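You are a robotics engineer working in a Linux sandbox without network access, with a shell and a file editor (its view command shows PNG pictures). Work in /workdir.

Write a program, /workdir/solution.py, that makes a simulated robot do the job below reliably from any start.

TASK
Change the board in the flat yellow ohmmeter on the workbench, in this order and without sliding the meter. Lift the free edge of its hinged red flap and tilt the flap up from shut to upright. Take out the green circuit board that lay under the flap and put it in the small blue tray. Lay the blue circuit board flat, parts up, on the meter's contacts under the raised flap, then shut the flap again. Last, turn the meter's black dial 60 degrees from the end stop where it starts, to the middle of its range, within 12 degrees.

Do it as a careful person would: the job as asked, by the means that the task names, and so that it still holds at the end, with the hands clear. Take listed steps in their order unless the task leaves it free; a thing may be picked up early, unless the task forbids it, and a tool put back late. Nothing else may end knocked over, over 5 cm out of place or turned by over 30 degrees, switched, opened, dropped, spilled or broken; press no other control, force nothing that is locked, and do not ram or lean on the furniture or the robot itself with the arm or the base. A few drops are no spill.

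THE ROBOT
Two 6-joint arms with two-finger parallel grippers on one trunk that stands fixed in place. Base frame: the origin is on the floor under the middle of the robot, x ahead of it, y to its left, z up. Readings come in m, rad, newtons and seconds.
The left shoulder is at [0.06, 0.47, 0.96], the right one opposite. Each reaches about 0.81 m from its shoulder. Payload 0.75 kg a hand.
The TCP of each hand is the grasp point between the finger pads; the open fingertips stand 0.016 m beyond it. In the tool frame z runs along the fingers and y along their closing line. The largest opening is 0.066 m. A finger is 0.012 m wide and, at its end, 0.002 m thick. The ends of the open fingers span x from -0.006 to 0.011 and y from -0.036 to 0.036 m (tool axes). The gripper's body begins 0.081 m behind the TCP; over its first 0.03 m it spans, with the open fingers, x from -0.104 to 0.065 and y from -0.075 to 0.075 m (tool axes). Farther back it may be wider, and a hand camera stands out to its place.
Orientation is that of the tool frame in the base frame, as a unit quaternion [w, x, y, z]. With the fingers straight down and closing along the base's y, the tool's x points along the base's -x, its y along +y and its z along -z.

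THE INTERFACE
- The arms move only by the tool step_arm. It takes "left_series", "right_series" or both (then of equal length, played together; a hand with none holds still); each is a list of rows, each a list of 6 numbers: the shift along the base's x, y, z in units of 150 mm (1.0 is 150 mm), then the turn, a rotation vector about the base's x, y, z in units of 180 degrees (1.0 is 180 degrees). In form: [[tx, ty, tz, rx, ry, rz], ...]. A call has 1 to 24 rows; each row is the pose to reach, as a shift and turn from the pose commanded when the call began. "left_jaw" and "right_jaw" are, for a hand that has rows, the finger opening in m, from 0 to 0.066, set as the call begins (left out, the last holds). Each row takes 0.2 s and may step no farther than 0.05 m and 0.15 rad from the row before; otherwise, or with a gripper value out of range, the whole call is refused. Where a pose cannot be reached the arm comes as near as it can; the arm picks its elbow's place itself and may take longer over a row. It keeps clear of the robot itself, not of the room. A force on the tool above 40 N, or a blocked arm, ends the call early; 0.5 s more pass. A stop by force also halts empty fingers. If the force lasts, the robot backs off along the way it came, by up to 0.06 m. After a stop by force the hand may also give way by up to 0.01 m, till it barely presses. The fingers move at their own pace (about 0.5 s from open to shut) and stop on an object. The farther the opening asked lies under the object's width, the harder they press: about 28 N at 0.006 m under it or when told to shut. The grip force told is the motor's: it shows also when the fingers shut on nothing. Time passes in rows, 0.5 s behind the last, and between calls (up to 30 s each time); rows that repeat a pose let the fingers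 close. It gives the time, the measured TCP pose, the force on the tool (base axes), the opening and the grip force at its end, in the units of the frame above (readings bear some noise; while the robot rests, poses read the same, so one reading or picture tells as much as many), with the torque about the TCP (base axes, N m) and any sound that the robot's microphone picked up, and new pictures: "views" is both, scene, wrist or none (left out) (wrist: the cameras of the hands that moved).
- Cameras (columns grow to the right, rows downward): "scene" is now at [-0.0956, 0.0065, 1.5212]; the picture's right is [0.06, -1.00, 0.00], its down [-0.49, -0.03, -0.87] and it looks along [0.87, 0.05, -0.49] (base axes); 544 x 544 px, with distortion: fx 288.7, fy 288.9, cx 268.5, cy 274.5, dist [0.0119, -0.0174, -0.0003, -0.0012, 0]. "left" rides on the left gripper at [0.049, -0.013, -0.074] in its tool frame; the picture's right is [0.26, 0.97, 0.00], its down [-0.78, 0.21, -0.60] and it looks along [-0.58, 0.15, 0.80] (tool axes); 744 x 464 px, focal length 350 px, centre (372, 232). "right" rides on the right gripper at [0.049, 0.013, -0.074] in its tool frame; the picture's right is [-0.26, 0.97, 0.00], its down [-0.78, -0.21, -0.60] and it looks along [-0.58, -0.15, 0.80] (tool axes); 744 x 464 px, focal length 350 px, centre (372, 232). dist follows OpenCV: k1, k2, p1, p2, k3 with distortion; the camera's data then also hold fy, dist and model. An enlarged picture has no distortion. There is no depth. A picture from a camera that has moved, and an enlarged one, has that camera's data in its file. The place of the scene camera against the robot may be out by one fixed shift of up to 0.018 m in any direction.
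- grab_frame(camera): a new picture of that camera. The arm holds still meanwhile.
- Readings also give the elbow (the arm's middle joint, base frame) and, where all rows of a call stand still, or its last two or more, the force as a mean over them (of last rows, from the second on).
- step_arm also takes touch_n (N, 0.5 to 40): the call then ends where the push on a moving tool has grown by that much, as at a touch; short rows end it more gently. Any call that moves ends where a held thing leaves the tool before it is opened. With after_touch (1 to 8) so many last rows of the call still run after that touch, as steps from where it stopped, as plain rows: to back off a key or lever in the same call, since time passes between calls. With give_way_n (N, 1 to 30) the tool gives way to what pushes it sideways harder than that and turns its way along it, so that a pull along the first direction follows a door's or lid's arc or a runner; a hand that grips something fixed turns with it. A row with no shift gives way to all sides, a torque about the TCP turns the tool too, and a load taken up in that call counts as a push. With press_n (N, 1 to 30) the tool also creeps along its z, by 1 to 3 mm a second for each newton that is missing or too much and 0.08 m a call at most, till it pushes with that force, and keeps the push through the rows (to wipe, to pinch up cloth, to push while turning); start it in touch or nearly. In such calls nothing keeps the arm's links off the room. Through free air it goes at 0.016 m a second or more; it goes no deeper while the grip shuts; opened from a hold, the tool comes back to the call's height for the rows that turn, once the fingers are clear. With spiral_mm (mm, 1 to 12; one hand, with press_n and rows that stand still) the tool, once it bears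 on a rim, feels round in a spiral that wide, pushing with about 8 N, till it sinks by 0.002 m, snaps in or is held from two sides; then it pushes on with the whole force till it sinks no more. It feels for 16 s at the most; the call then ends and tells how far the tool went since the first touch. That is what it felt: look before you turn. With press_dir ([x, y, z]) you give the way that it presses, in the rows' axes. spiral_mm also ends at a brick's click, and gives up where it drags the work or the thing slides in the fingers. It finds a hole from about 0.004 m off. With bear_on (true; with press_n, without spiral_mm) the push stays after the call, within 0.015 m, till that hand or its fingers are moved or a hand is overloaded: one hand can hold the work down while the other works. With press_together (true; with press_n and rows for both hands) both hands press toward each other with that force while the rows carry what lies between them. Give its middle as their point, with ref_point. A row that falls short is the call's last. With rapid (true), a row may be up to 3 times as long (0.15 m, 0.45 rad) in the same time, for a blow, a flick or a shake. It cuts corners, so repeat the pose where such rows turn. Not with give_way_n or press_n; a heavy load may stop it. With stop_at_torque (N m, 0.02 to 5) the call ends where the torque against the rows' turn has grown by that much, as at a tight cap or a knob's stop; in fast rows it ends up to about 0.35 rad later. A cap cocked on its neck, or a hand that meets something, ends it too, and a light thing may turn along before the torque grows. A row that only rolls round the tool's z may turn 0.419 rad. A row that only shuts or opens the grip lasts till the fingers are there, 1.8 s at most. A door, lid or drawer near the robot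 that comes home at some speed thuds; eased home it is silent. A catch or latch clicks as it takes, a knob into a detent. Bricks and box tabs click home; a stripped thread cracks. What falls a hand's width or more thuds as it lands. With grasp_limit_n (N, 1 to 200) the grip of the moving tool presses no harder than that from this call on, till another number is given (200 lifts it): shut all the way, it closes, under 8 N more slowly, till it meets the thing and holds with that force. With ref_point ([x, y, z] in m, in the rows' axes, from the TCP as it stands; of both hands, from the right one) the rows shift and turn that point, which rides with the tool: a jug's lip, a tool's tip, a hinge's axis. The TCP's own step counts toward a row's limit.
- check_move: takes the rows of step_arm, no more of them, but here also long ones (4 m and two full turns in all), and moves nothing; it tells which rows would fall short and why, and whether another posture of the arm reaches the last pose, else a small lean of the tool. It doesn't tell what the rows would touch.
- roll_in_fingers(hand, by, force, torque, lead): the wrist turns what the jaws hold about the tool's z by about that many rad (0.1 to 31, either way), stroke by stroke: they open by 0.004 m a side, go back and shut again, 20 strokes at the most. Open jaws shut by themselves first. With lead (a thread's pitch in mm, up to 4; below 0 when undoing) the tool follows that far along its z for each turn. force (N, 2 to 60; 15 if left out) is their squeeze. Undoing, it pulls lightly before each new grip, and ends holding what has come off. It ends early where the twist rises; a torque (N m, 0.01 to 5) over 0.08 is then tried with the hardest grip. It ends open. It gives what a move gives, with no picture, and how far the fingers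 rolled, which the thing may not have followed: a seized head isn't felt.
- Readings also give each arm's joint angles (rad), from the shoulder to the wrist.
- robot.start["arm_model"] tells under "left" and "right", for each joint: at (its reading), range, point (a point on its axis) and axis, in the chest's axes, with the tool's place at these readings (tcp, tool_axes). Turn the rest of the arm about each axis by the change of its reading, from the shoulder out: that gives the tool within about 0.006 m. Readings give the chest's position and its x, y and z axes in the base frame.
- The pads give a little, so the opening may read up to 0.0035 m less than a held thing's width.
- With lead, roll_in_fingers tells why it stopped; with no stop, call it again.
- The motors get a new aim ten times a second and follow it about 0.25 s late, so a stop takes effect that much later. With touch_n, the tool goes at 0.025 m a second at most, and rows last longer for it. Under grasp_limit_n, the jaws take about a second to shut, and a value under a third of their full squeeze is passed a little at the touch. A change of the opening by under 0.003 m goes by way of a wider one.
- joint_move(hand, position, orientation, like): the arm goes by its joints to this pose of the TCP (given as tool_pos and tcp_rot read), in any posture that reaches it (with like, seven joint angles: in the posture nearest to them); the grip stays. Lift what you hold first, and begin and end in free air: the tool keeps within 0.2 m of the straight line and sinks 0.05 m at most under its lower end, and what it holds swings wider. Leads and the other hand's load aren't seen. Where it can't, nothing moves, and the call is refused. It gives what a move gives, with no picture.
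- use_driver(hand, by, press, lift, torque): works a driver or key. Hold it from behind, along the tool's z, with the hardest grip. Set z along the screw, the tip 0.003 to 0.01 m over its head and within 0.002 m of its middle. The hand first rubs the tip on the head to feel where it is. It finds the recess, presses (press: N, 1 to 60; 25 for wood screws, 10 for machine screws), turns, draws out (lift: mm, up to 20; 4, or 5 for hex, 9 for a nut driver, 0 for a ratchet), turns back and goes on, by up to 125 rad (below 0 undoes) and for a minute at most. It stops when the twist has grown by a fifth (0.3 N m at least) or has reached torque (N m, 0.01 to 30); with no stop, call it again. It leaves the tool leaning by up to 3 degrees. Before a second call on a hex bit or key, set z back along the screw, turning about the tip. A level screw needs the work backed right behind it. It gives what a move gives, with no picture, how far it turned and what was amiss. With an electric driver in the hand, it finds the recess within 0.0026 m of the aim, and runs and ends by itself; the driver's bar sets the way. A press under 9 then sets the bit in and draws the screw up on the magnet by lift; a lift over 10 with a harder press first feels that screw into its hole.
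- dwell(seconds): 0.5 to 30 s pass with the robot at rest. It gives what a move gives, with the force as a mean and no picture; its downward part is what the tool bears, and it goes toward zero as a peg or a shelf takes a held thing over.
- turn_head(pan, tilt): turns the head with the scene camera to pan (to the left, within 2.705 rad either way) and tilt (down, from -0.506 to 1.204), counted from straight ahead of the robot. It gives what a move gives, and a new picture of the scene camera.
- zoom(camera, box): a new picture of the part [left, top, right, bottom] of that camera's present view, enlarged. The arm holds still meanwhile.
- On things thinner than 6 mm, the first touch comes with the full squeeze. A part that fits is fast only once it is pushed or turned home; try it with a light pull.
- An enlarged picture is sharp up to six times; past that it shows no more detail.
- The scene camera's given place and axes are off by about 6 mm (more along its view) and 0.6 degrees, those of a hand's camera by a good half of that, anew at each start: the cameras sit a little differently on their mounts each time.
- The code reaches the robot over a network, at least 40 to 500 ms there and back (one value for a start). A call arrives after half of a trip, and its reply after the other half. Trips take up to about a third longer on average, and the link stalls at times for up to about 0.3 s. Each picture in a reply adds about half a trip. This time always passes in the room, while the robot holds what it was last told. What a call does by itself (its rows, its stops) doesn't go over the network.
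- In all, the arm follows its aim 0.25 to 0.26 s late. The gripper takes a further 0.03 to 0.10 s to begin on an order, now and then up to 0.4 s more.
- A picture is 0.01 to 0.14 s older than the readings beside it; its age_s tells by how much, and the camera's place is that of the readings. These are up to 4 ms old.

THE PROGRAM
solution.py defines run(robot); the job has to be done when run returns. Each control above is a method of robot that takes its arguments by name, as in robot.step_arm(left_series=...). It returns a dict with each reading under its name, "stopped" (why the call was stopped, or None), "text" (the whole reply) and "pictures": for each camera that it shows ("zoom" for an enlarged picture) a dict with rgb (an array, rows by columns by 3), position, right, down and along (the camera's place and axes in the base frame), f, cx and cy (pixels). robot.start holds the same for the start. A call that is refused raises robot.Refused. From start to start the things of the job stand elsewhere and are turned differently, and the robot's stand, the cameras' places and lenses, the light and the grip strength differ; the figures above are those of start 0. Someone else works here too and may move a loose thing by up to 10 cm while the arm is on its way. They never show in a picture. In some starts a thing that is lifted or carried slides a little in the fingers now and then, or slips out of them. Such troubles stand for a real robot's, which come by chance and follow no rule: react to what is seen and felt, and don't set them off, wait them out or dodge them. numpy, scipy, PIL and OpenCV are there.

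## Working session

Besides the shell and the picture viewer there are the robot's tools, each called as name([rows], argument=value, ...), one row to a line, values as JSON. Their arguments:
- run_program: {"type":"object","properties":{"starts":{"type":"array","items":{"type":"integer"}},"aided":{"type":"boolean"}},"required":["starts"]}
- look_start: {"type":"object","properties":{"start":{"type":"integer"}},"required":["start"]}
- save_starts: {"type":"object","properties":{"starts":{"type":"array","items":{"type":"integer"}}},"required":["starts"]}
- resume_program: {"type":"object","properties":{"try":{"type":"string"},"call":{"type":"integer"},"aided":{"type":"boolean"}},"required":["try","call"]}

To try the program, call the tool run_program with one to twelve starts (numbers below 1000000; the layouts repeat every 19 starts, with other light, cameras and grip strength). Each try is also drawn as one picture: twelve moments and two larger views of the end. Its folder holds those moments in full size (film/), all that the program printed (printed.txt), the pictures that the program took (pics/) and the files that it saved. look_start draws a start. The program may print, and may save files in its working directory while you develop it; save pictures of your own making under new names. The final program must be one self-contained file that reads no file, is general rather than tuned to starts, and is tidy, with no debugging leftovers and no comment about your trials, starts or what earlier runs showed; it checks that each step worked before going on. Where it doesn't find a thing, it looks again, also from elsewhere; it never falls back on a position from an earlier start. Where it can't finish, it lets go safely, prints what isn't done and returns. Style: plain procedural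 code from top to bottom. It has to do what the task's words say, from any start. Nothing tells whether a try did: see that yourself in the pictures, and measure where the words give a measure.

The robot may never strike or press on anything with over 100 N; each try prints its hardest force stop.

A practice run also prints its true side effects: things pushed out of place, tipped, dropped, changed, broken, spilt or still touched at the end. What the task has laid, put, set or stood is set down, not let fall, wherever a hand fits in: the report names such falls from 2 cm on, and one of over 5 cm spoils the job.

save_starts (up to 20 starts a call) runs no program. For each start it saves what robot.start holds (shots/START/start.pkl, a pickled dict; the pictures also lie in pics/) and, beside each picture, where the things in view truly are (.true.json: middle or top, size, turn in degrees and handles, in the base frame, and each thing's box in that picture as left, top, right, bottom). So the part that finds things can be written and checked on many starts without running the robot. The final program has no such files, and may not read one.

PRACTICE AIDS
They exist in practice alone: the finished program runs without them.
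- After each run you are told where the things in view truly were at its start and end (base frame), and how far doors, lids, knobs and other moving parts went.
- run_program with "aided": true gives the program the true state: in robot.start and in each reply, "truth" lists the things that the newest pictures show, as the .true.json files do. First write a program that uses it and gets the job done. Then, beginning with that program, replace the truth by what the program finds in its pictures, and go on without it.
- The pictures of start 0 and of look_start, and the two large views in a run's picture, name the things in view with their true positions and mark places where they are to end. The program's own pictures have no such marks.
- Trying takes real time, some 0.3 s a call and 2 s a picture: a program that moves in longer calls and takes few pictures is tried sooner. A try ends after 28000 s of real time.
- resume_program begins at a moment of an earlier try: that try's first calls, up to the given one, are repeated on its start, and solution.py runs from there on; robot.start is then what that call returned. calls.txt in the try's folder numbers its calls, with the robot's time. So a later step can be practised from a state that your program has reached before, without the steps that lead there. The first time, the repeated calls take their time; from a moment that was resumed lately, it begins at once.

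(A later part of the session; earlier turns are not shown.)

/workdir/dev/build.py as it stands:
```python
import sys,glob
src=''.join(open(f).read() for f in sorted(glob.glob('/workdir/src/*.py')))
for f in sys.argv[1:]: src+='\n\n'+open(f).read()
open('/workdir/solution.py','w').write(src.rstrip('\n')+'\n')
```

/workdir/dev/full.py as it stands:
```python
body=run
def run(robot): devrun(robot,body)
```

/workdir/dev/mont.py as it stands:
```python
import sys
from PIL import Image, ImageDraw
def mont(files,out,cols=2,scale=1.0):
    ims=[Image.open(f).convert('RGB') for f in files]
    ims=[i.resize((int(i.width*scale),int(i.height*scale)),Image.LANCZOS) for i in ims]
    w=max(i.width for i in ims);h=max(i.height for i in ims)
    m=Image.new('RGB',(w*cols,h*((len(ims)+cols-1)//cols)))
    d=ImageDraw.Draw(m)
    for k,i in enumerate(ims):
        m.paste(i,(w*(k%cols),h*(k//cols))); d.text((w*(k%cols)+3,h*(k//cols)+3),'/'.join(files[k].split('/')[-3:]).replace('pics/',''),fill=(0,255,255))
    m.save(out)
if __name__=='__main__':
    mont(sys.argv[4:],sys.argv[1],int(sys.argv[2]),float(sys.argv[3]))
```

run_program(starts=[200,201,202,203,204,205,206,207,208,209,210,211])

```text
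start 200: the program ran to its end; ended at 268 s after 117 calls; force stops 0; side effects: none; picture: runs/026_start200/film.png
truly, at the start (base frame, m): ohmmeter clamp middle [0.6, -0.105, 0.871], turned to -0.0 degrees (shut 0.0, open 100.0); circuit board middle [0.608, -0.105, 0.84], turned 90.0 degrees; parts tray middle [0.641, 0.141, 0.812], turned -93.0 degrees; circuit board middle [0.664, -0.273, 0.806], turned 104.0 degrees; ohmmeter range dial middle [0.586, -0.01, 0.846], turned to -0.0 degrees (shut 0.0, open 120.0); battery middle [0.59, -0.275, 0.807], turned 180.0 degrees; ohmmeter middle [0.608, -0.055, 0.833], turned -90.0 degrees
truly, at the end (base frame, m): ohmmeter clamp middle [0.599, -0.104, 0.871], turned to -0.0 degrees (shut 0.0, open 100.0); circuit board middle [0.648, 0.134, 0.81], turned 177.0 degrees; parts tray middle [0.64, 0.137, 0.812], turned -92.0 degrees; circuit board middle [0.605, -0.104, 0.84], turned 90.0 degrees; ohmmeter contacts top [0.608, -0.104, 0.834], turned -89.0 degrees; ohmmeter range dial middle [0.585, -0.009, 0.846], turned to 60.1 degrees (shut 0.0, open 120.0)
truly, parts that move: ohmmeter clamp turns from 0 (shut) to 100 (open) degrees: -0 at the start, -0 to 91.8 on the way, -0 at the end; ohmmeter range dial turns from 0 (shut) to 120 (open) degrees: -0 at the start, -0 to 60.1 on the way, 60.1 at the end; pillar drill chuck guard turns from 0 (shut) to 120 (open) degrees: 0 at the start, 0 to 0 on the way, 0 at the end; pillar drill chuck turns from 0 (shut) to 360 (open) degrees: 0 at the start, 0 to 0 on the way, 0 at the end; pillar drill quill slides from 0 (shut) to 60 (open) mm: -0 at the start, -0 to -0 on the way, -0 at the end; pillar drill feed lever turns from 0 (shut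) to 90 (open) degrees: -0 at the start, -0 to -0 on the way, -0 at the end; pillar drill switch turns from 0 (shut) to 50 (open) degrees: -0 at the start, -0 to -0 on the way, -0 at the end; workshop bench third drawer slides from 0 (shut) to 330 (open) mm: 0 at the start, 0 to 0 on the way, 0 at the end
The board is changed and the dial is set.

start 201: the program ran to its end; ended at 291 s after 122 calls; force stops 0; side effects: none; picture: runs/026_start201/film.png
truly, at the start (base frame, m): ohmmeter clamp middle [0.6, -0.105, 0.871], turned to -0.0 degrees (shut 0.0, open 100.0); circuit board middle [0.608, -0.105, 0.84], turned 90.0 degrees; parts tray middle [0.604, 0.2, 0.812], turned 59.0 degrees; circuit board middle [0.675, -0.249, 0.806], turned 108.0 degrees; ohmmeter range dial middle [0.586, -0.01, 0.846], turned to -0.0 degrees (shut 0.0, open 120.0); hand brush middle [0.615, -0.68, 0.839], turned 93.0 degrees; ohmmeter middle [0.608, -0.055, 0.833], turned -90.0 degrees
truly, at the end (base frame, m): ohmmeter clamp middle [0.6, -0.105, 0.871], turned to -0.0 degrees (shut 0.0, open 100.0); circuit board middle [0.61, 0.192, 0.81], turned 150.0 degrees; parts tray middle [0.602, 0.197, 0.812], turned 59.0 degrees; circuit board middle [0.609, -0.103, 0.84], turned 91.0 degrees; ohmmeter contacts top [0.608, -0.105, 0.834], turned -90.0 degrees; ohmmeter range dial middle [0.586, -0.01, 0.846], turned to 59.7 degrees (shut 0.0, open 120.0); hand brush middle [0.615, -0.68, 0.839], turned 93.0 degrees
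truly, parts that move: ohmmeter clamp turns from 0 (shut) to 100 (open) degrees: -0 at the start, -0 to 92.9 on the way, -0 at the end; ohmmeter range dial turns from 0 (shut) to 120 (open) degrees: -0 at the start, -0 to 59.7 on the way, 59.7 at the end; pillar drill chuck guard turns from 0 (shut) to 120 (open) degrees: 0 at the start, 0 to 0 on the way, 0 at the end; pillar drill chuck turns from 0 (shut) to 360 (open) degrees: 0 at the start, 0 to 0 on the way, 0 at the end; pillar drill quill slides from 0 (shut) to 60 (open) mm: -0 at the start, -0 to -0 on the way, -0 at the end; pillar drill feed lever turns from 0 (shut) to 90 (open) degrees: -0 at the start, -0 to -0 on the way, -0 at the end; disc sander switch turns from 0 (shut) to 50 (open) degrees: -0 at the start, -0 to -0 on the way, -0 at the end; soldering station temperature dial turns from 0 (shut) to 180 (open) degrees: 0 at the start, 0 to 0 on the way, 0 at the end
The board is changed and the dial is set.

start 202: the program ran to its end; ended at 331 s after 128 calls; force stops 0; side effects: none; picture: runs/026_start202/film.png
truly, at the start (base frame, m): ohmmeter clamp middle [0.627, -0.16, 0.871], turned to -0.0 degrees (shut 0.0, open 100.0); circuit board middle [0.635, -0.16, 0.84], turned 90.0 degrees; parts tray middle [0.612, 0.22, 0.812], turned -177.0 degrees; circuit board middle [0.696, -0.276, 0.806], turned 103.0 degrees; ohmmeter range dial middle [0.613, -0.065, 0.846], turned to -0.0 degrees (shut 0.0, open 120.0); battery middle [0.617, -0.33, 0.807], turned 180.0 degrees; ohmmeter middle [0.635, -0.11, 0.833], turned -90.0 degrees
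truly, at the end (base frame, m): ohmmeter clamp middle [0.626, -0.16, 0.871], turned to -0.0 degrees (shut 0.0, open 100.0); circuit board middle [0.611, 0.216, 0.81], turned 91.0 degrees; parts tray middle [0.612, 0.22, 0.812], turned -177.0 degrees; circuit board middle [0.633, -0.16, 0.84], turned 91.0 degrees; ohmmeter contacts top [0.635, -0.16, 0.834], turned -89.0 degrees; ohmmeter range dial middle [0.612, -0.065, 0.846], turned to 61.7 degrees (shut 0.0, open 120.0); hand brush middle [0.615, -0.68, 0.839], turned 93.0 degrees
truly, parts that move: ohmmeter clamp turns from 0 (shut) to 100 (open) degrees: -0 at the start, -0 to 93.5 on the way, -0 at the end; ohmmeter range dial turns from 0 (shut) to 120 (open) degrees: -0 at the start, -0 to 61.7 on the way, 61.7 at the end; pillar drill chuck guard turns from 0 (shut) to 120 (open) degrees: 0 at the start, 0 to 0 on the way, 0 at the end; pillar drill chuck turns from 0 (shut) to 360 (open) degrees: 0 at the start, 0 to 0 on the way, 0 at the end; pillar drill quill slides from 0 (shut) to 60 (open) mm: -0 at the start, -0 to -0 on the way, -0 at the end; pillar drill feed lever turns from 0 (shut) to 90 (open) degrees: -0 at the start, -0 to -0 on the way, -0 at the end; soldering station temperature dial turns from 0 (shut) to 180 (open) degrees: 0 at the start, 0 to 0 on the way, 0 at the end; workshop bench third drawer slides from 0 (shut) to 330 (open) mm: 0 at the start, 0 to 0 on the way, 0 at the end
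The board is changed and the dial is set.

start 203: the program ran to its end; ended at 278 s after 127 calls; force stops 0; side effects: none; picture: runs/026_start203/film.png
truly, at the start (base frame, m): ohmmeter clamp middle [0.631, -0.16, 0.871], turned to -0.0 degrees (shut 0.0, open 100.0); circuit board middle [0.639, -0.16, 0.84], turned 90.0 degrees; parts tray middle [0.615, 0.114, 0.812], turned 173.0 degrees; circuit board middle [0.635, -0.271, 0.806], turned 1.0 degrees; ohmmeter range dial middle [0.617, -0.065, 0.846], turned to -0.0 degrees (shut 0.0, open 120.0)
truly, at the end (base frame, m): ohmmeter clamp middle [0.631, -0.159, 0.871], turned to -0.0 degrees (shut 0.0, open 100.0); circuit board middle [0.613, 0.113, 0.81], turned 173.0 degrees; parts tray middle [0.615, 0.114, 0.812], turned 173.0 degrees; circuit board middle [0.635, -0.158, 0.84], turned 90.0 degrees; ohmmeter range dial middle [0.618, -0.064, 0.846], turned to 59.3 degrees (shut 0.0, open 120.0); hand brush middle [0.615, -0.68, 0.839], turned 93.0 degrees
truly, parts that move: ohmmeter clamp turns from 0 (shut) to 100 (open) degrees: -0 at the start, -0 to 91.1 on the way, -0 at the end; ohmmeter range dial turns from 0 (shut) to 120 (open) degrees: -0 at the start, -0 to 59.3 on the way, 59.3 at the end; pillar drill chuck guard turns from 0 (shut) to 120 (open) degrees: 0 at the start, 0 to 0 on the way, 0 at the end; pillar drill chuck turns from 0 (shut) to 360 (open) degrees: 0 at the start, 0 to 0 on the way, 0 at the end; pillar drill quill slides from 0 (shut) to 60 (open) mm: -0 at the start, -0 to -0 on the way, -0 at the end; pillar drill feed lever turns from 0 (shut) to 90 (open) degrees: -0 at the start, -0 to -0 on the way, -0 at the end; soldering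 station temperature dial turns from 0 (shut) to 180 (open) degrees: 0 at the start, 0 to 0 on the way, 0 at the end; workshop bench third drawer slides from 0 (shut) to 330 (open) mm: 0 at the start, 0 to 0 on the way, 0 at the end
The board is changed and the dial is set.

start 204: the program ran to its end; ended at 182 s after 76 calls; force stops 0; side effects: none; picture: runs/026_start204/film.png
truly, at the start (base frame, m): ohmmeter clamp middle [0.6, -0.129, 0.871], turned to -0.0 degrees (shut 0.0, open 100.0); circuit board middle [0.608, -0.129, 0.84], turned 90.0 degrees; parts tray middle [0.596, 0.098, 0.812], turned 93.0 degrees; circuit board middle [0.652, -0.236, 0.806], turned 0.0 degrees; ohmmeter contacts top [0.608, -0.129, 0.834], turned -90.0 degrees; ohmmeter range dial middle [0.586, -0.034, 0.846], turned to -0.0 degrees (shut 0.0, open 120.0); battery middle [0.59, -0.299, 0.807], turned 180.0 degrees; ohmmeter middle [0.608, -0.079, 0.833], turned -90.0 degrees
truly, at the end (base frame, m): ohmmeter clamp middle [0.66, -0.129, 0.926], turned to 92.7 degrees (shut 0.0, open 100.0); circuit board middle [0.595, 0.03, 0.824], turned 180.0 degrees; parts tray middle [0.596, 0.099, 0.812], turned 94.0 degrees; circuit board middle [0.652, -0.236, 0.806], turned 0.0 degrees; ohmmeter contacts top [0.608, -0.129, 0.834], turned -90.0 degrees; ohmmeter range dial middle [0.586, -0.034, 0.846], turned to 0.0 degrees (shut 0.0, open 120.0)
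truly, parts that move: ohmmeter clamp turns from 0 (shut) to 100 (open) degrees: -0 at the start, -0 to 92.7 on the way, 92.7 at the end; ohmmeter range dial turns from 0 (shut) to 120 (open) degrees: -0 at the start, -0 to -0 on the way, 0 at the end; pillar drill chuck guard turns from 0 (shut) to 120 (open) degrees: 0 at the start, 0 to 0 on the way, 0 at the end; pillar drill chuck turns from 0 (shut) to 360 (open) degrees: 0 at the start, 0 to 0 on the way, 0 at the end; pillar drill quill slides from 0 (shut) to 60 (open) mm: -0 at the start, -0 to -0 on the way, -0 at the end; disc sander switch turns from 0 (shut) to 50 (open) degrees: -0 at the start, -0 to -0 on the way, -0 at the end; workshop bench second drawer slides from 0 (shut) to 330 (open) mm: 0 at the start, 0 to 0 on the way, 0 at the end; pillar drill feed lever turns from 0 (shut) to 90 (open) degrees: -0 at the start, -0 to -0 on the way, -0 at the end
Trouble: the green board is out of reach.
Trouble: the green board is out of reach.
Trouble: the green board is out of reach.
Not done: put the green board in the tray, lay the blue board on the contacts, shut the flap, turn the dial, confirm the result.

start 205: the program ran to its end; ended at 280 s after 125 calls; force stops 0; side effects: none; picture: runs/026_start205/film.png
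truly, at the start (base frame, m): ohmmeter clamp middle [0.6, -0.185, 0.871], turned to -0.0 degrees (shut 0.0, open 100.0); circuit board middle [0.608, -0.185, 0.84], turned 90.0 degrees; parts tray middle [0.677, 0.149, 0.812], turned -174.0 degrees; circuit board middle [0.725, -0.268, 0.806], turned -86.0 degrees; ohmmeter range dial middle [0.586, -0.09, 0.846], turned to -0.0 degrees (shut 0.0, open 120.0)
truly, at the end (base frame, m): ohmmeter clamp middle [0.599, -0.185, 0.871], turned to -0.0 degrees (shut 0.0, open 100.0); circuit board middle [0.683, 0.151, 0.81], turned -167.0 degrees; parts tray middle [0.677, 0.149, 0.812], turned -174.0 degrees; circuit board middle [0.604, -0.185, 0.84], turned -90.0 degrees; ohmmeter range dial middle [0.584, -0.09, 0.846], turned to 61.9 degrees (shut 0.0, open 120.0)
truly, parts that move: ohmmeter clamp turns from 0 (shut) to 100 (open) degrees: -0 at the start, -0 to 93.2 on the way, -0 at the end; ohmmeter range dial turns from 0 (shut) to 120 (open) degrees: -0 at the start, -0 to 61.9 on the way, 61.9 at the end; pillar drill chuck guard turns from 0 (shut) to 120 (open) degrees: 0 at the start, 0 to 0 on the way, 0 at the end; pillar drill chuck turns from 0 (shut) to 360 (open) degrees: 0 at the start, 0 to 0 on the way, 0 at the end; pillar drill quill slides from 0 (shut) to 60 (open) mm: -0 at the start, -0 to -0 on the way, -0 at the end; disc sander switch turns from 0 (shut) to 50 (open) degrees: -0 at the start, -0 to -0 on the way, -0 at the end; pillar drill feed lever turns from 0 (shut) to 90 (open) degrees: -0 at the start, -0 to -0 on the way, -0 at the end; soldering station temperature dial turns from 0 (shut) to 180 (open) degrees: 0 at the start, 0 to 0 on the way, 0 at the end
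The board is changed and the dial is set.

start 206: the program ran to its end; ended at 280 s after 113 calls; force stops 0; side effects: none; picture: runs/026_start206/film.png
truly, at the start (base frame, m): ohmmeter clamp middle [0.6, -0.143, 0.871], turned to -0.0 degrees (shut 0.0, open 100.0); circuit board middle [0.608, -0.143, 0.84], turned 90.0 degrees; parts tray middle [0.615, 0.086, 0.812], turned 20.0 degrees; circuit board middle [0.68, -0.289, 0.806], turned 170.0 degrees; ohmmeter range dial middle [0.586, -0.048, 0.846], turned to -0.0 degrees (shut 0.0, open 120.0); ohmmeter middle [0.608, -0.093, 0.833], turned -90.0 degrees; battery middle [0.59, -0.313, 0.807], turned 180.0 degrees
truly, at the end (base frame, m): ohmmeter clamp middle [0.601, -0.143, 0.871], turned to -0.0 degrees (shut 0.0, open 100.0); circuit board middle [0.614, 0.078, 0.81], turned 111.0 degrees; parts tray middle [0.614, 0.086, 0.812], turned 21.0 degrees; circuit board middle [0.607, -0.145, 0.84], turned -91.0 degrees; ohmmeter contacts top [0.609, -0.144, 0.834], turned -90.0 degrees; ohmmeter range dial middle [0.588, -0.048, 0.846], turned to 59.8 degrees (shut 0.0, open 120.0)
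truly, parts that move: ohmmeter clamp turns from 0 (shut) to 100 (open) degrees: -0 at the start, -0 to 91 on the way, -0 at the end; ohmmeter range dial turns from 0 (shut) to 120 (open) degrees: -0 at the start, -0 to 59.8 on the way, 59.8 at the end; pillar drill chuck guard turns from 0 (shut) to 120 (open) degrees: 0 at the start, 0 to 0 on the way, 0 at the end; pillar drill chuck turns from 0 (shut) to 360 (open) degrees: 0 at the start, 0 to 0 on the way, 0 at the end; pillar drill quill slides from 0 (shut) to 60 (open) mm: -0 at the start, -0 to -0 on the way, -0 at the end; disc sander switch turns from 0 (shut) to 50 (open) degrees: -0 at the start, -0 to -0 on the way, -0 at the end; pillar drill feed lever turns from 0 (shut) to 90 (open) degrees: -0 at the start, -0 to -0 on the way, -0 at the end; workshop bench second drawer slides from 0 (shut) to 330 (open) mm: 0 at the start, 0 to 0 on the way, 0 at the end
The board is changed and the dial is set.

start 207: the program ran to its end; ended at 247 s after 111 calls; force stops 0; side effects: none; picture: runs/026_start207/film.png
truly, at the start (base frame, m): ohmmeter clamp middle [0.6, -0.112, 0.871], turned to -0.0 degrees (shut 0.0, open 100.0); circuit board middle [0.608, -0.112, 0.84], turned 90.0 degrees; parts tray middle [0.659, 0.113, 0.812], turned -90.0 degrees; circuit board middle [0.691, -0.209, 0.806], turned 13.0 degrees; ohmmeter range dial middle [0.586, -0.017, 0.846], turned to -0.0 degrees (shut 0.0, open 120.0); battery middle [0.59, -0.281, 0.807], turned 180.0 degrees; ohmmeter middle [0.608, -0.062, 0.833], turned -90.0 degrees
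truly, at the end (base frame, m): ohmmeter clamp middle [0.599, -0.111, 0.871], turned to -0.0 degrees (shut 0.0, open 100.0); circuit board middle [0.663, 0.112, 0.81], turned -180.0 degrees; parts tray middle [0.658, 0.113, 0.812], turned -90.0 degrees; circuit board middle [0.607, -0.11, 0.84], turned 90.0 degrees; ohmmeter contacts top [0.608, -0.111, 0.834], turned -90.0 degrees; ohmmeter range dial middle [0.585, -0.016, 0.846], turned to 60.2 degrees (shut 0.0, open 120.0)
truly, parts that move: ohmmeter clamp turns from 0 (shut) to 100 (open) degrees: -0 at the start, -0 to 92.7 on the way, -0 at the end; ohmmeter range dial turns from 0 (shut) to 120 (open) degrees: -0 at the start, -0 to 60.2 on the way, 60.2 at the end; pillar drill chuck guard turns from 0 (shut) to 120 (open) degrees: 0 at the start, 0 to 0 on the way, 0 at the end; pillar drill chuck turns from 0 (shut) to 360 (open) degrees: 0 at the start, 0 to 0 on the way, 0 at the end; pillar drill quill slides from 0 (shut) to 60 (open) mm: -0 at the start, -0 to -0 on the way, -0 at the end; disc sander switch turns from 0 (shut) to 50 (open) degrees: -0 at the start, -0 to -0 on the way, -0 at the end; workshop bench second drawer slides from 0 (shut) to 330 (open) mm: 0 at the start, 0 to 0 on the way, 0 at the end; pillar drill feed lever turns from 0 (shut) to 90 (open) degrees: -0 at the start, -0 to -0 on the way, -0 at the end
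The board is changed and the dial is set.

start 208: the program ran to its end; ended at 297 s after 146 calls; force stops 0; side effects: none; picture: runs/026_start208/film.png
truly, at the start (base frame, m): ohmmeter clamp middle [0.66, -0.16, 0.871], turned to -0.0 degrees (shut 0.0, open 100.0); circuit board middle [0.668, -0.16, 0.84], turned 90.0 degrees; parts tray middle [0.685, 0.185, 0.812], turned 25.0 degrees; circuit board middle [0.642, -0.261, 0.806], turned 103.0 degrees; ohmmeter range dial middle [0.646, -0.065, 0.846], turned to -0.0 degrees (shut 0.0, open 120.0)
truly, at the end (base frame, m): ohmmeter clamp middle [0.66, -0.16, 0.871], turned to -0.0 degrees (shut 0.0, open 100.0); circuit board middle [0.686, 0.182, 0.81], turned 115.0 degrees; parts tray middle [0.681, 0.184, 0.812], turned 25.0 degrees; circuit board middle [0.667, -0.16, 0.84], turned 91.0 degrees; ohmmeter range dial middle [0.645, -0.065, 0.846], turned to 60.6 degrees (shut 0.0, open 120.0); hand brush middle [0.615, -0.68, 0.839], turned 93.0 degrees
truly, parts that move: ohmmeter clamp turns from 0 (shut) to 100 (open) degrees: -0 at the start, -0 to 91.5 on the way, -0 at the end; ohmmeter range dial turns from 0 (shut) to 120 (open) degrees: -0 at the start, -0 to 60.6 on the way, 60.6 at the end; pillar drill chuck guard turns from 0 (shut) to 120 (open) degrees: 0 at the start, 0 to 0 on the way, 0 at the end; pillar drill chuck turns from 0 (shut) to 360 (open) degrees: 0 at the start, 0 to 0 on the way, 0 at the end; pillar drill quill slides from 0 (shut) to 60 (open) mm: -0 at the start, -0 to -0 on the way, -0 at the end; pillar drill feed lever turns from 0 (shut) to 90 (open) degrees: -0 at the start, -0 to -0 on the way, -0 at the end; soldering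 station temperature dial turns from 0 (shut) to 180 (open) degrees: 0 at the start, 0 to 0 on the way, 0 at the end; workshop bench third drawer slides from 0 (shut) to 330 (open) mm: 0 at the start, 0 to 0 on the way, 0 at the end
The board is changed and the dial is set.

start 209: the program ran to its end; ended at 236 s after 111 calls; force stops 0; side effects: none; picture: runs/026_start209/film.png
truly, at the start (base frame, m): ohmmeter clamp middle [0.6, -0.088, 0.871], turned to -0.0 degrees (shut 0.0, open 100.0); circuit board middle [0.608, -0.088, 0.84], turned 90.0 degrees; parts tray middle [0.661, 0.14, 0.812], turned -165.0 degrees; circuit board middle [0.69, -0.218, 0.806], turned 134.0 degrees; ohmmeter range dial middle [0.586, 0.007, 0.846], turned to -0.0 degrees (shut 0.0, open 120.0); ohmmeter middle [0.608, -0.038, 0.833], turned -90.0 degrees; hand brush middle [0.615, -0.58, 0.839], turned 93.0 degrees
truly, at the end (base frame, m): ohmmeter clamp middle [0.599, -0.087, 0.871], turned to -0.0 degrees (shut 0.0, open 100.0); circuit board middle [0.661, 0.134, 0.81], turned 104.0 degrees; parts tray middle [0.661, 0.14, 0.812], turned -165.0 degrees; circuit board middle [0.61, -0.086, 0.84], turned 91.0 degrees; ohmmeter contacts top [0.607, -0.087, 0.834], turned -90.0 degrees; ohmmeter range dial middle [0.586, 0.008, 0.846], turned to 59.4 degrees (shut 0.0, open 120.0); hand brush middle [0.615, -0.58, 0.839], turned 93.0 degrees
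truly, parts that move: ohmmeter clamp turns from 0 (shut) to 100 (open) degrees: -0 at the start, -0 to 93.6 on the way, -0 at the end; ohmmeter range dial turns from 0 (shut) to 120 (open) degrees: -0 at the start, -0 to 59.4 on the way, 59.4 at the end; pillar drill chuck guard turns from 0 (shut) to 120 (open) degrees: 0 at the start, 0 to 0 on the way, 0 at the end; pillar drill chuck turns from 0 (shut) to 360 (open) degrees: 0 at the start, 0 to 0 on the way, 0 at the end; pillar drill quill slides from 0 (shut) to 60 (open) mm: -0 at the start, -0 to -0 on the way, -0 at the end; pillar drill feed lever turns from 0 (shut) to 90 (open) degrees: -0 at the start, -0 to -0 on the way, -0 at the end; soldering station temperature dial turns from 0 (shut) to 180 (open) degrees: 0 at the start, 0 to 0 on the way, 0 at the end; workshop bench third drawer slides from 0 (shut) to 330 (open) mm: 0 at the start, 0 to 0 on the way, 0 at the end
The board is changed and the dial is set.

start 210: the program ran to its end; ended at 309 s after 109 calls; force stops 0; side effects: none; picture: runs/026_start210/film.png
truly, at the start (base frame, m): ohmmeter clamp middle [0.402, 0.518, 0.871], turned to -0.0 degrees (shut 0.0, open 100.0); circuit board middle [0.407, 0.523, 0.84], turned 135.0 degrees; parts tray middle [0.183, 0.733, 0.812], turned 48.0 degrees; circuit board middle [0.579, 0.518, 0.806], turned -72.0 degrees; ohmmeter range dial middle [0.325, 0.575, 0.846], turned to -0.0 degrees (shut 0.0, open 120.0); ohmmeter middle [0.372, 0.559, 0.833], turned -45.0 degrees; battery middle [0.515, 0.39, 0.807], turned -135.0 degrees; pillar drill chuck guard middle [0.495, 0.744, 0.966], turned to 0.0 degrees (shut 0.0, open 120.0)
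truly, at the end (base frame, m): ohmmeter clamp middle [0.4, 0.518, 0.871], turned to -0.0 degrees (shut 0.0, open 100.0); circuit board middle [0.183, 0.733, 0.81], turned 44.0 degrees; parts tray middle [0.183, 0.733, 0.812], turned 48.0 degrees; circuit board middle [0.404, 0.523, 0.84], turned -46.0 degrees; ohmmeter range dial middle [0.323, 0.576, 0.846], turned to 59.4 degrees (shut 0.0, open 120.0); ohmmeter middle [0.371, 0.56, 0.833], turned -46.0 degrees; battery middle [0.515, 0.39, 0.807], turned -135.0 degrees
truly, parts that move: ohmmeter clamp turns from 0 (shut) to 100 (open) degrees: -0 at the start, -0 to 95.3 on the way, -0 at the end; ohmmeter range dial turns from 0 (shut) to 120 (open) degrees: -0 at the start, -0 to 59.4 on the way, 59.4 at the end; pillar drill chuck guard turns from 0 (shut) to 120 (open) degrees: 0 at the start, 0 to 0 on the way, 0 at the end; pillar drill chuck turns from 0 (shut) to 360 (open) degrees: 0 at the start, 0 to 0 on the way, 0 at the end; pillar drill quill slides from 0 (shut) to 60 (open) mm: -0 at the start, -0 to -0 on the way, -0 at the end; workshop bench second drawer slides from 0 (shut) to 330 (open) mm: 0 at the start, 0 to 0 on the way, 0 at the end; disc sander disc turns from 0 (shut) to 360 (open) degrees: -0 at the start, -0 to -0 on the way, -0 at the end; pillar drill feed lever turns from 0 (shut) to 90 (open) degrees: -0 at the start, -0 to -0 on the way, -0 at the end
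The board is changed and the dial is set.

start 211: the program ran to its end; ended at 248 s after 110 calls; force stops 0; side effects: none; picture: runs/026_start211/film.png
truly, at the start (base frame, m): ohmmeter clamp middle [0.6, -0.063, 0.871], turned to -0.0 degrees (shut 0.0, open 100.0); circuit board middle [0.608, -0.063, 0.84], turned 90.0 degrees; parts tray middle [0.664, 0.188, 0.812], turned -152.0 degrees; circuit board middle [0.696, -0.166, 0.806], turned -24.0 degrees; ohmmeter range dial middle [0.586, 0.032, 0.846], turned to -0.0 degrees (shut 0.0, open 120.0); battery middle [0.59, -0.233, 0.807], turned 180.0 degrees; ohmmeter middle [0.608, -0.013, 0.833], turned -90.0 degrees
truly, at the end (base frame, m): ohmmeter clamp middle [0.601, -0.063, 0.871], turned to -0.0 degrees (shut 0.0, open 100.0); circuit board middle [0.666, 0.184, 0.81], turned 116.0 degrees; parts tray middle [0.664, 0.188, 0.812], turned -152.0 degrees; circuit board middle [0.604, -0.063, 0.84], turned -87.0 degrees; ohmmeter contacts top [0.609, -0.064, 0.834], turned -91.0 degrees; ohmmeter range dial middle [0.589, 0.032, 0.846], turned to 59.3 degrees (shut 0.0, open 120.0)
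truly, parts that move: ohmmeter clamp turns from 0 (shut) to 100 (open) degrees: -0 at the start, -0 to 91.5 on the way, -0 at the end; ohmmeter range dial turns from 0 (shut) to 120 (open) degrees: -0 at the start, -0 to 59.3 on the way, 59.3 at the end; pillar drill chuck guard turns from 0 (shut) to 120 (open) degrees: 0 at the start, 0 to 0 on the way, 0 at the end; pillar drill chuck turns from 0 (shut) to 360 (open) degrees: 0 at the start, 0 to 0 on the way, 0 at the end; pillar drill quill slides from 0 (shut) to 60 (open) mm: -0 at the start, -0 to -0 on the way, -0 at the end; pillar drill feed lever turns from 0 (shut) to 90 (open) degrees: -0 at the start, -0 to -0 on the way, -0 at the end; disc sander switch turns from 0 (shut) to 50 (open) degrees: -0 at the start, -0 to -0 on the way, -0 at the end; pillar drill switch turns from 0 (shut) to 50 (open) degrees: -0 at the start, -0 to -0 on the way, -0 at the end
The board is changed and the dial is set.
```

```bash
cd /workdir; sed -n 44,76p runs/026_start204/calls.txt | awk '{printf "%s; ",$0}'; echo; ls runs/026_start204/pics | grep png | tail -24 | tr '\n' ' '
```

```text
44 107.6 s step_arm; 45 108.4 s step_arm; 46 110.7 s step_arm; 47 112.3 s step_arm; 48 113.9 s step_arm; 49 116.2 s step_arm; 50 117.0 s step_arm; 51 120.7 s step_arm; 52 121.5 s joint_move; 53 123.1 s step_arm; 54 125.1 s step_arm; 55 125.2 s zoom; 56 125.4 s zoom; 57 130.9 s step_arm; 58 135.9 s step_arm; 59 136.0 s grab_frame; 60 136.2 s zoom; 61 136.3 s zoom; 62 136.5 s zoom; 63 155.6 s zoom; 64 155.9 s zoom; 65 156.5 s zoom; 66 157.2 s grab_frame; 67 157.4 s zoom; 68 158.1 s zoom; 69 158.9 s zoom; 70 178.5 s zoom; 71 178.7 s zoom; 72 179.3 s zoom; 73 180.1 s grab_frame; 74 180.3 s zoom; 75 180.9 s zoom; 76 181.6 s zoom; 
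054_right.png 055_left.png 057_left.png 063_left.png 070_zoom.png 071_zoom.png 075_scene.png 076_zoom.png 077_zoom.png 078_zoom.png 079_zoom.png 081_zoom.png 082_zoom.png 083_scene.png 084_zoom.png 085_zoom.png 086_zoom.png 087_zoom.png 089_zoom.png 090_zoom.png 091_scene.png 092_zoom.png 093_zoom.png 094_zoom.png 
```

```bash
cd /workdir; python3 dev/mont.py /tmp/a.png 2 0.85 runs/026_start204/pics/063_left.png runs/026_start204/pics/094_zoom.png; python3 dev/build.py dev/tail.py dev/full.py
```

```text
(no output)
```

View /tmp/a.png

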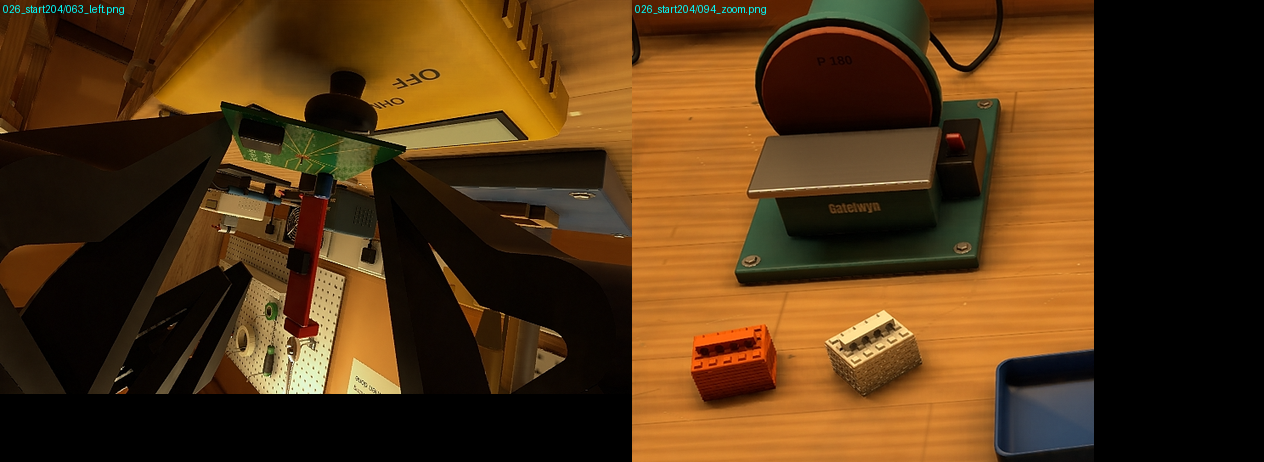

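run_program(starts=[204])

```text
start 204: the program ran to its end; ended at 239 s after 108 calls; force stops 0; side effects: none; picture: runs/027_start204/film.png
truly, at the start (base frame, m): ohmmeter clamp middle [0.6, -0.129, 0.871], turned to -0.0 degrees (shut 0.0, open 100.0); circuit board middle [0.608, -0.129, 0.84], turned 90.0 degrees; parts tray middle [0.596, 0.098, 0.812], turned 93.0 degrees; circuit board middle [0.652, -0.236, 0.806], turned 0.0 degrees; ohmmeter contacts top [0.608, -0.129, 0.834], turned -90.0 degrees; ohmmeter range dial middle [0.586, -0.034, 0.846], turned to -0.0 degrees (shut 0.0, open 120.0); battery middle [0.59, -0.299, 0.807], turned 180.0 degrees; ohmmeter middle [0.608, -0.079, 0.833], turned -90.0 degrees
truly, at the end (base frame, m): ohmmeter clamp middle [0.6, -0.13, 0.871], turned to -0.0 degrees (shut 0.0, open 100.0); circuit board middle [0.606, 0.098, 0.81], turned -176.0 degrees; parts tray middle [0.596, 0.098, 0.812], turned 93.0 degrees; circuit board middle [0.609, -0.13, 0.84], turned 90.0 degrees; ohmmeter contacts top [0.609, -0.13, 0.834], turned -90.0 degrees; ohmmeter range dial middle [0.587, -0.034, 0.846], turned to 59.5 degrees (shut 0.0, open 120.0)
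truly, parts that move: ohmmeter clamp turns from 0 (shut) to 100 (open) degrees: -0 at the start, -0 to 92.1 on the way, -0 at the end; ohmmeter range dial turns from 0 (shut) to 120 (open) degrees: -0 at the start, -0 to 59.5 on the way, 59.5 at the end; pillar drill chuck guard turns from 0 (shut) to 120 (open) degrees: 0 at the start, 0 to 0 on the way, 0 at the end; pillar drill chuck turns from 0 (shut) to 360 (open) degrees: 0 at the start, 0 to 0 on the way, 0 at the end; pillar drill quill slides from 0 (shut) to 60 (open) mm: -0 at the start, -0 to -0 on the way, -0 at the end; disc sander switch turns from 0 (shut) to 50 (open) degrees: -0 at the start, -0 to -0 on the way, -0 at the end; workshop bench second drawer slides from 0 (shut) to 330 (open) mm: 0 at the start, 0 to 0 on the way, 0 at the end; pillar drill feed lever turns from 0 (shut) to 90 (open) degrees: -0 at the start, -0 to -0 on the way, -0 at the end
The board is changed and the dial is set.
calls 108 cpu 43
```

```bash
cd /workdir && python3 dev/final.py; diff solution.py dev/final_026.py && echo same; wc -l solution.py src/*.py; ls runs | tail -20
```

```text
unused top-level: [] dups: []
glide undefined {'opening', 'stride', 'free'}
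1754 lines; longest 120 ; odd blanks 0
same
  1753 solution.py
   122 src/10_geometry.py
   113 src/20_shapes.py
   136 src/30_belief.py
   378 src/40_vision.py
   314 src/50_motion.py
   186 src/60_looking.py
    75 src/70_flap.py
   313 src/80_boards.py
    54 src/85_dial.py
    74 src/90_run.py
  3518 total
024_start136
024_start137
025_start134
025_start137
025_start138
025_start139
025_start153
026_start200
026_start201
026_start202
026_start203
026_start204
026_start205
026_start206
026_start207
026_start208
026_start209
026_start210
026_start211
027_start204
```

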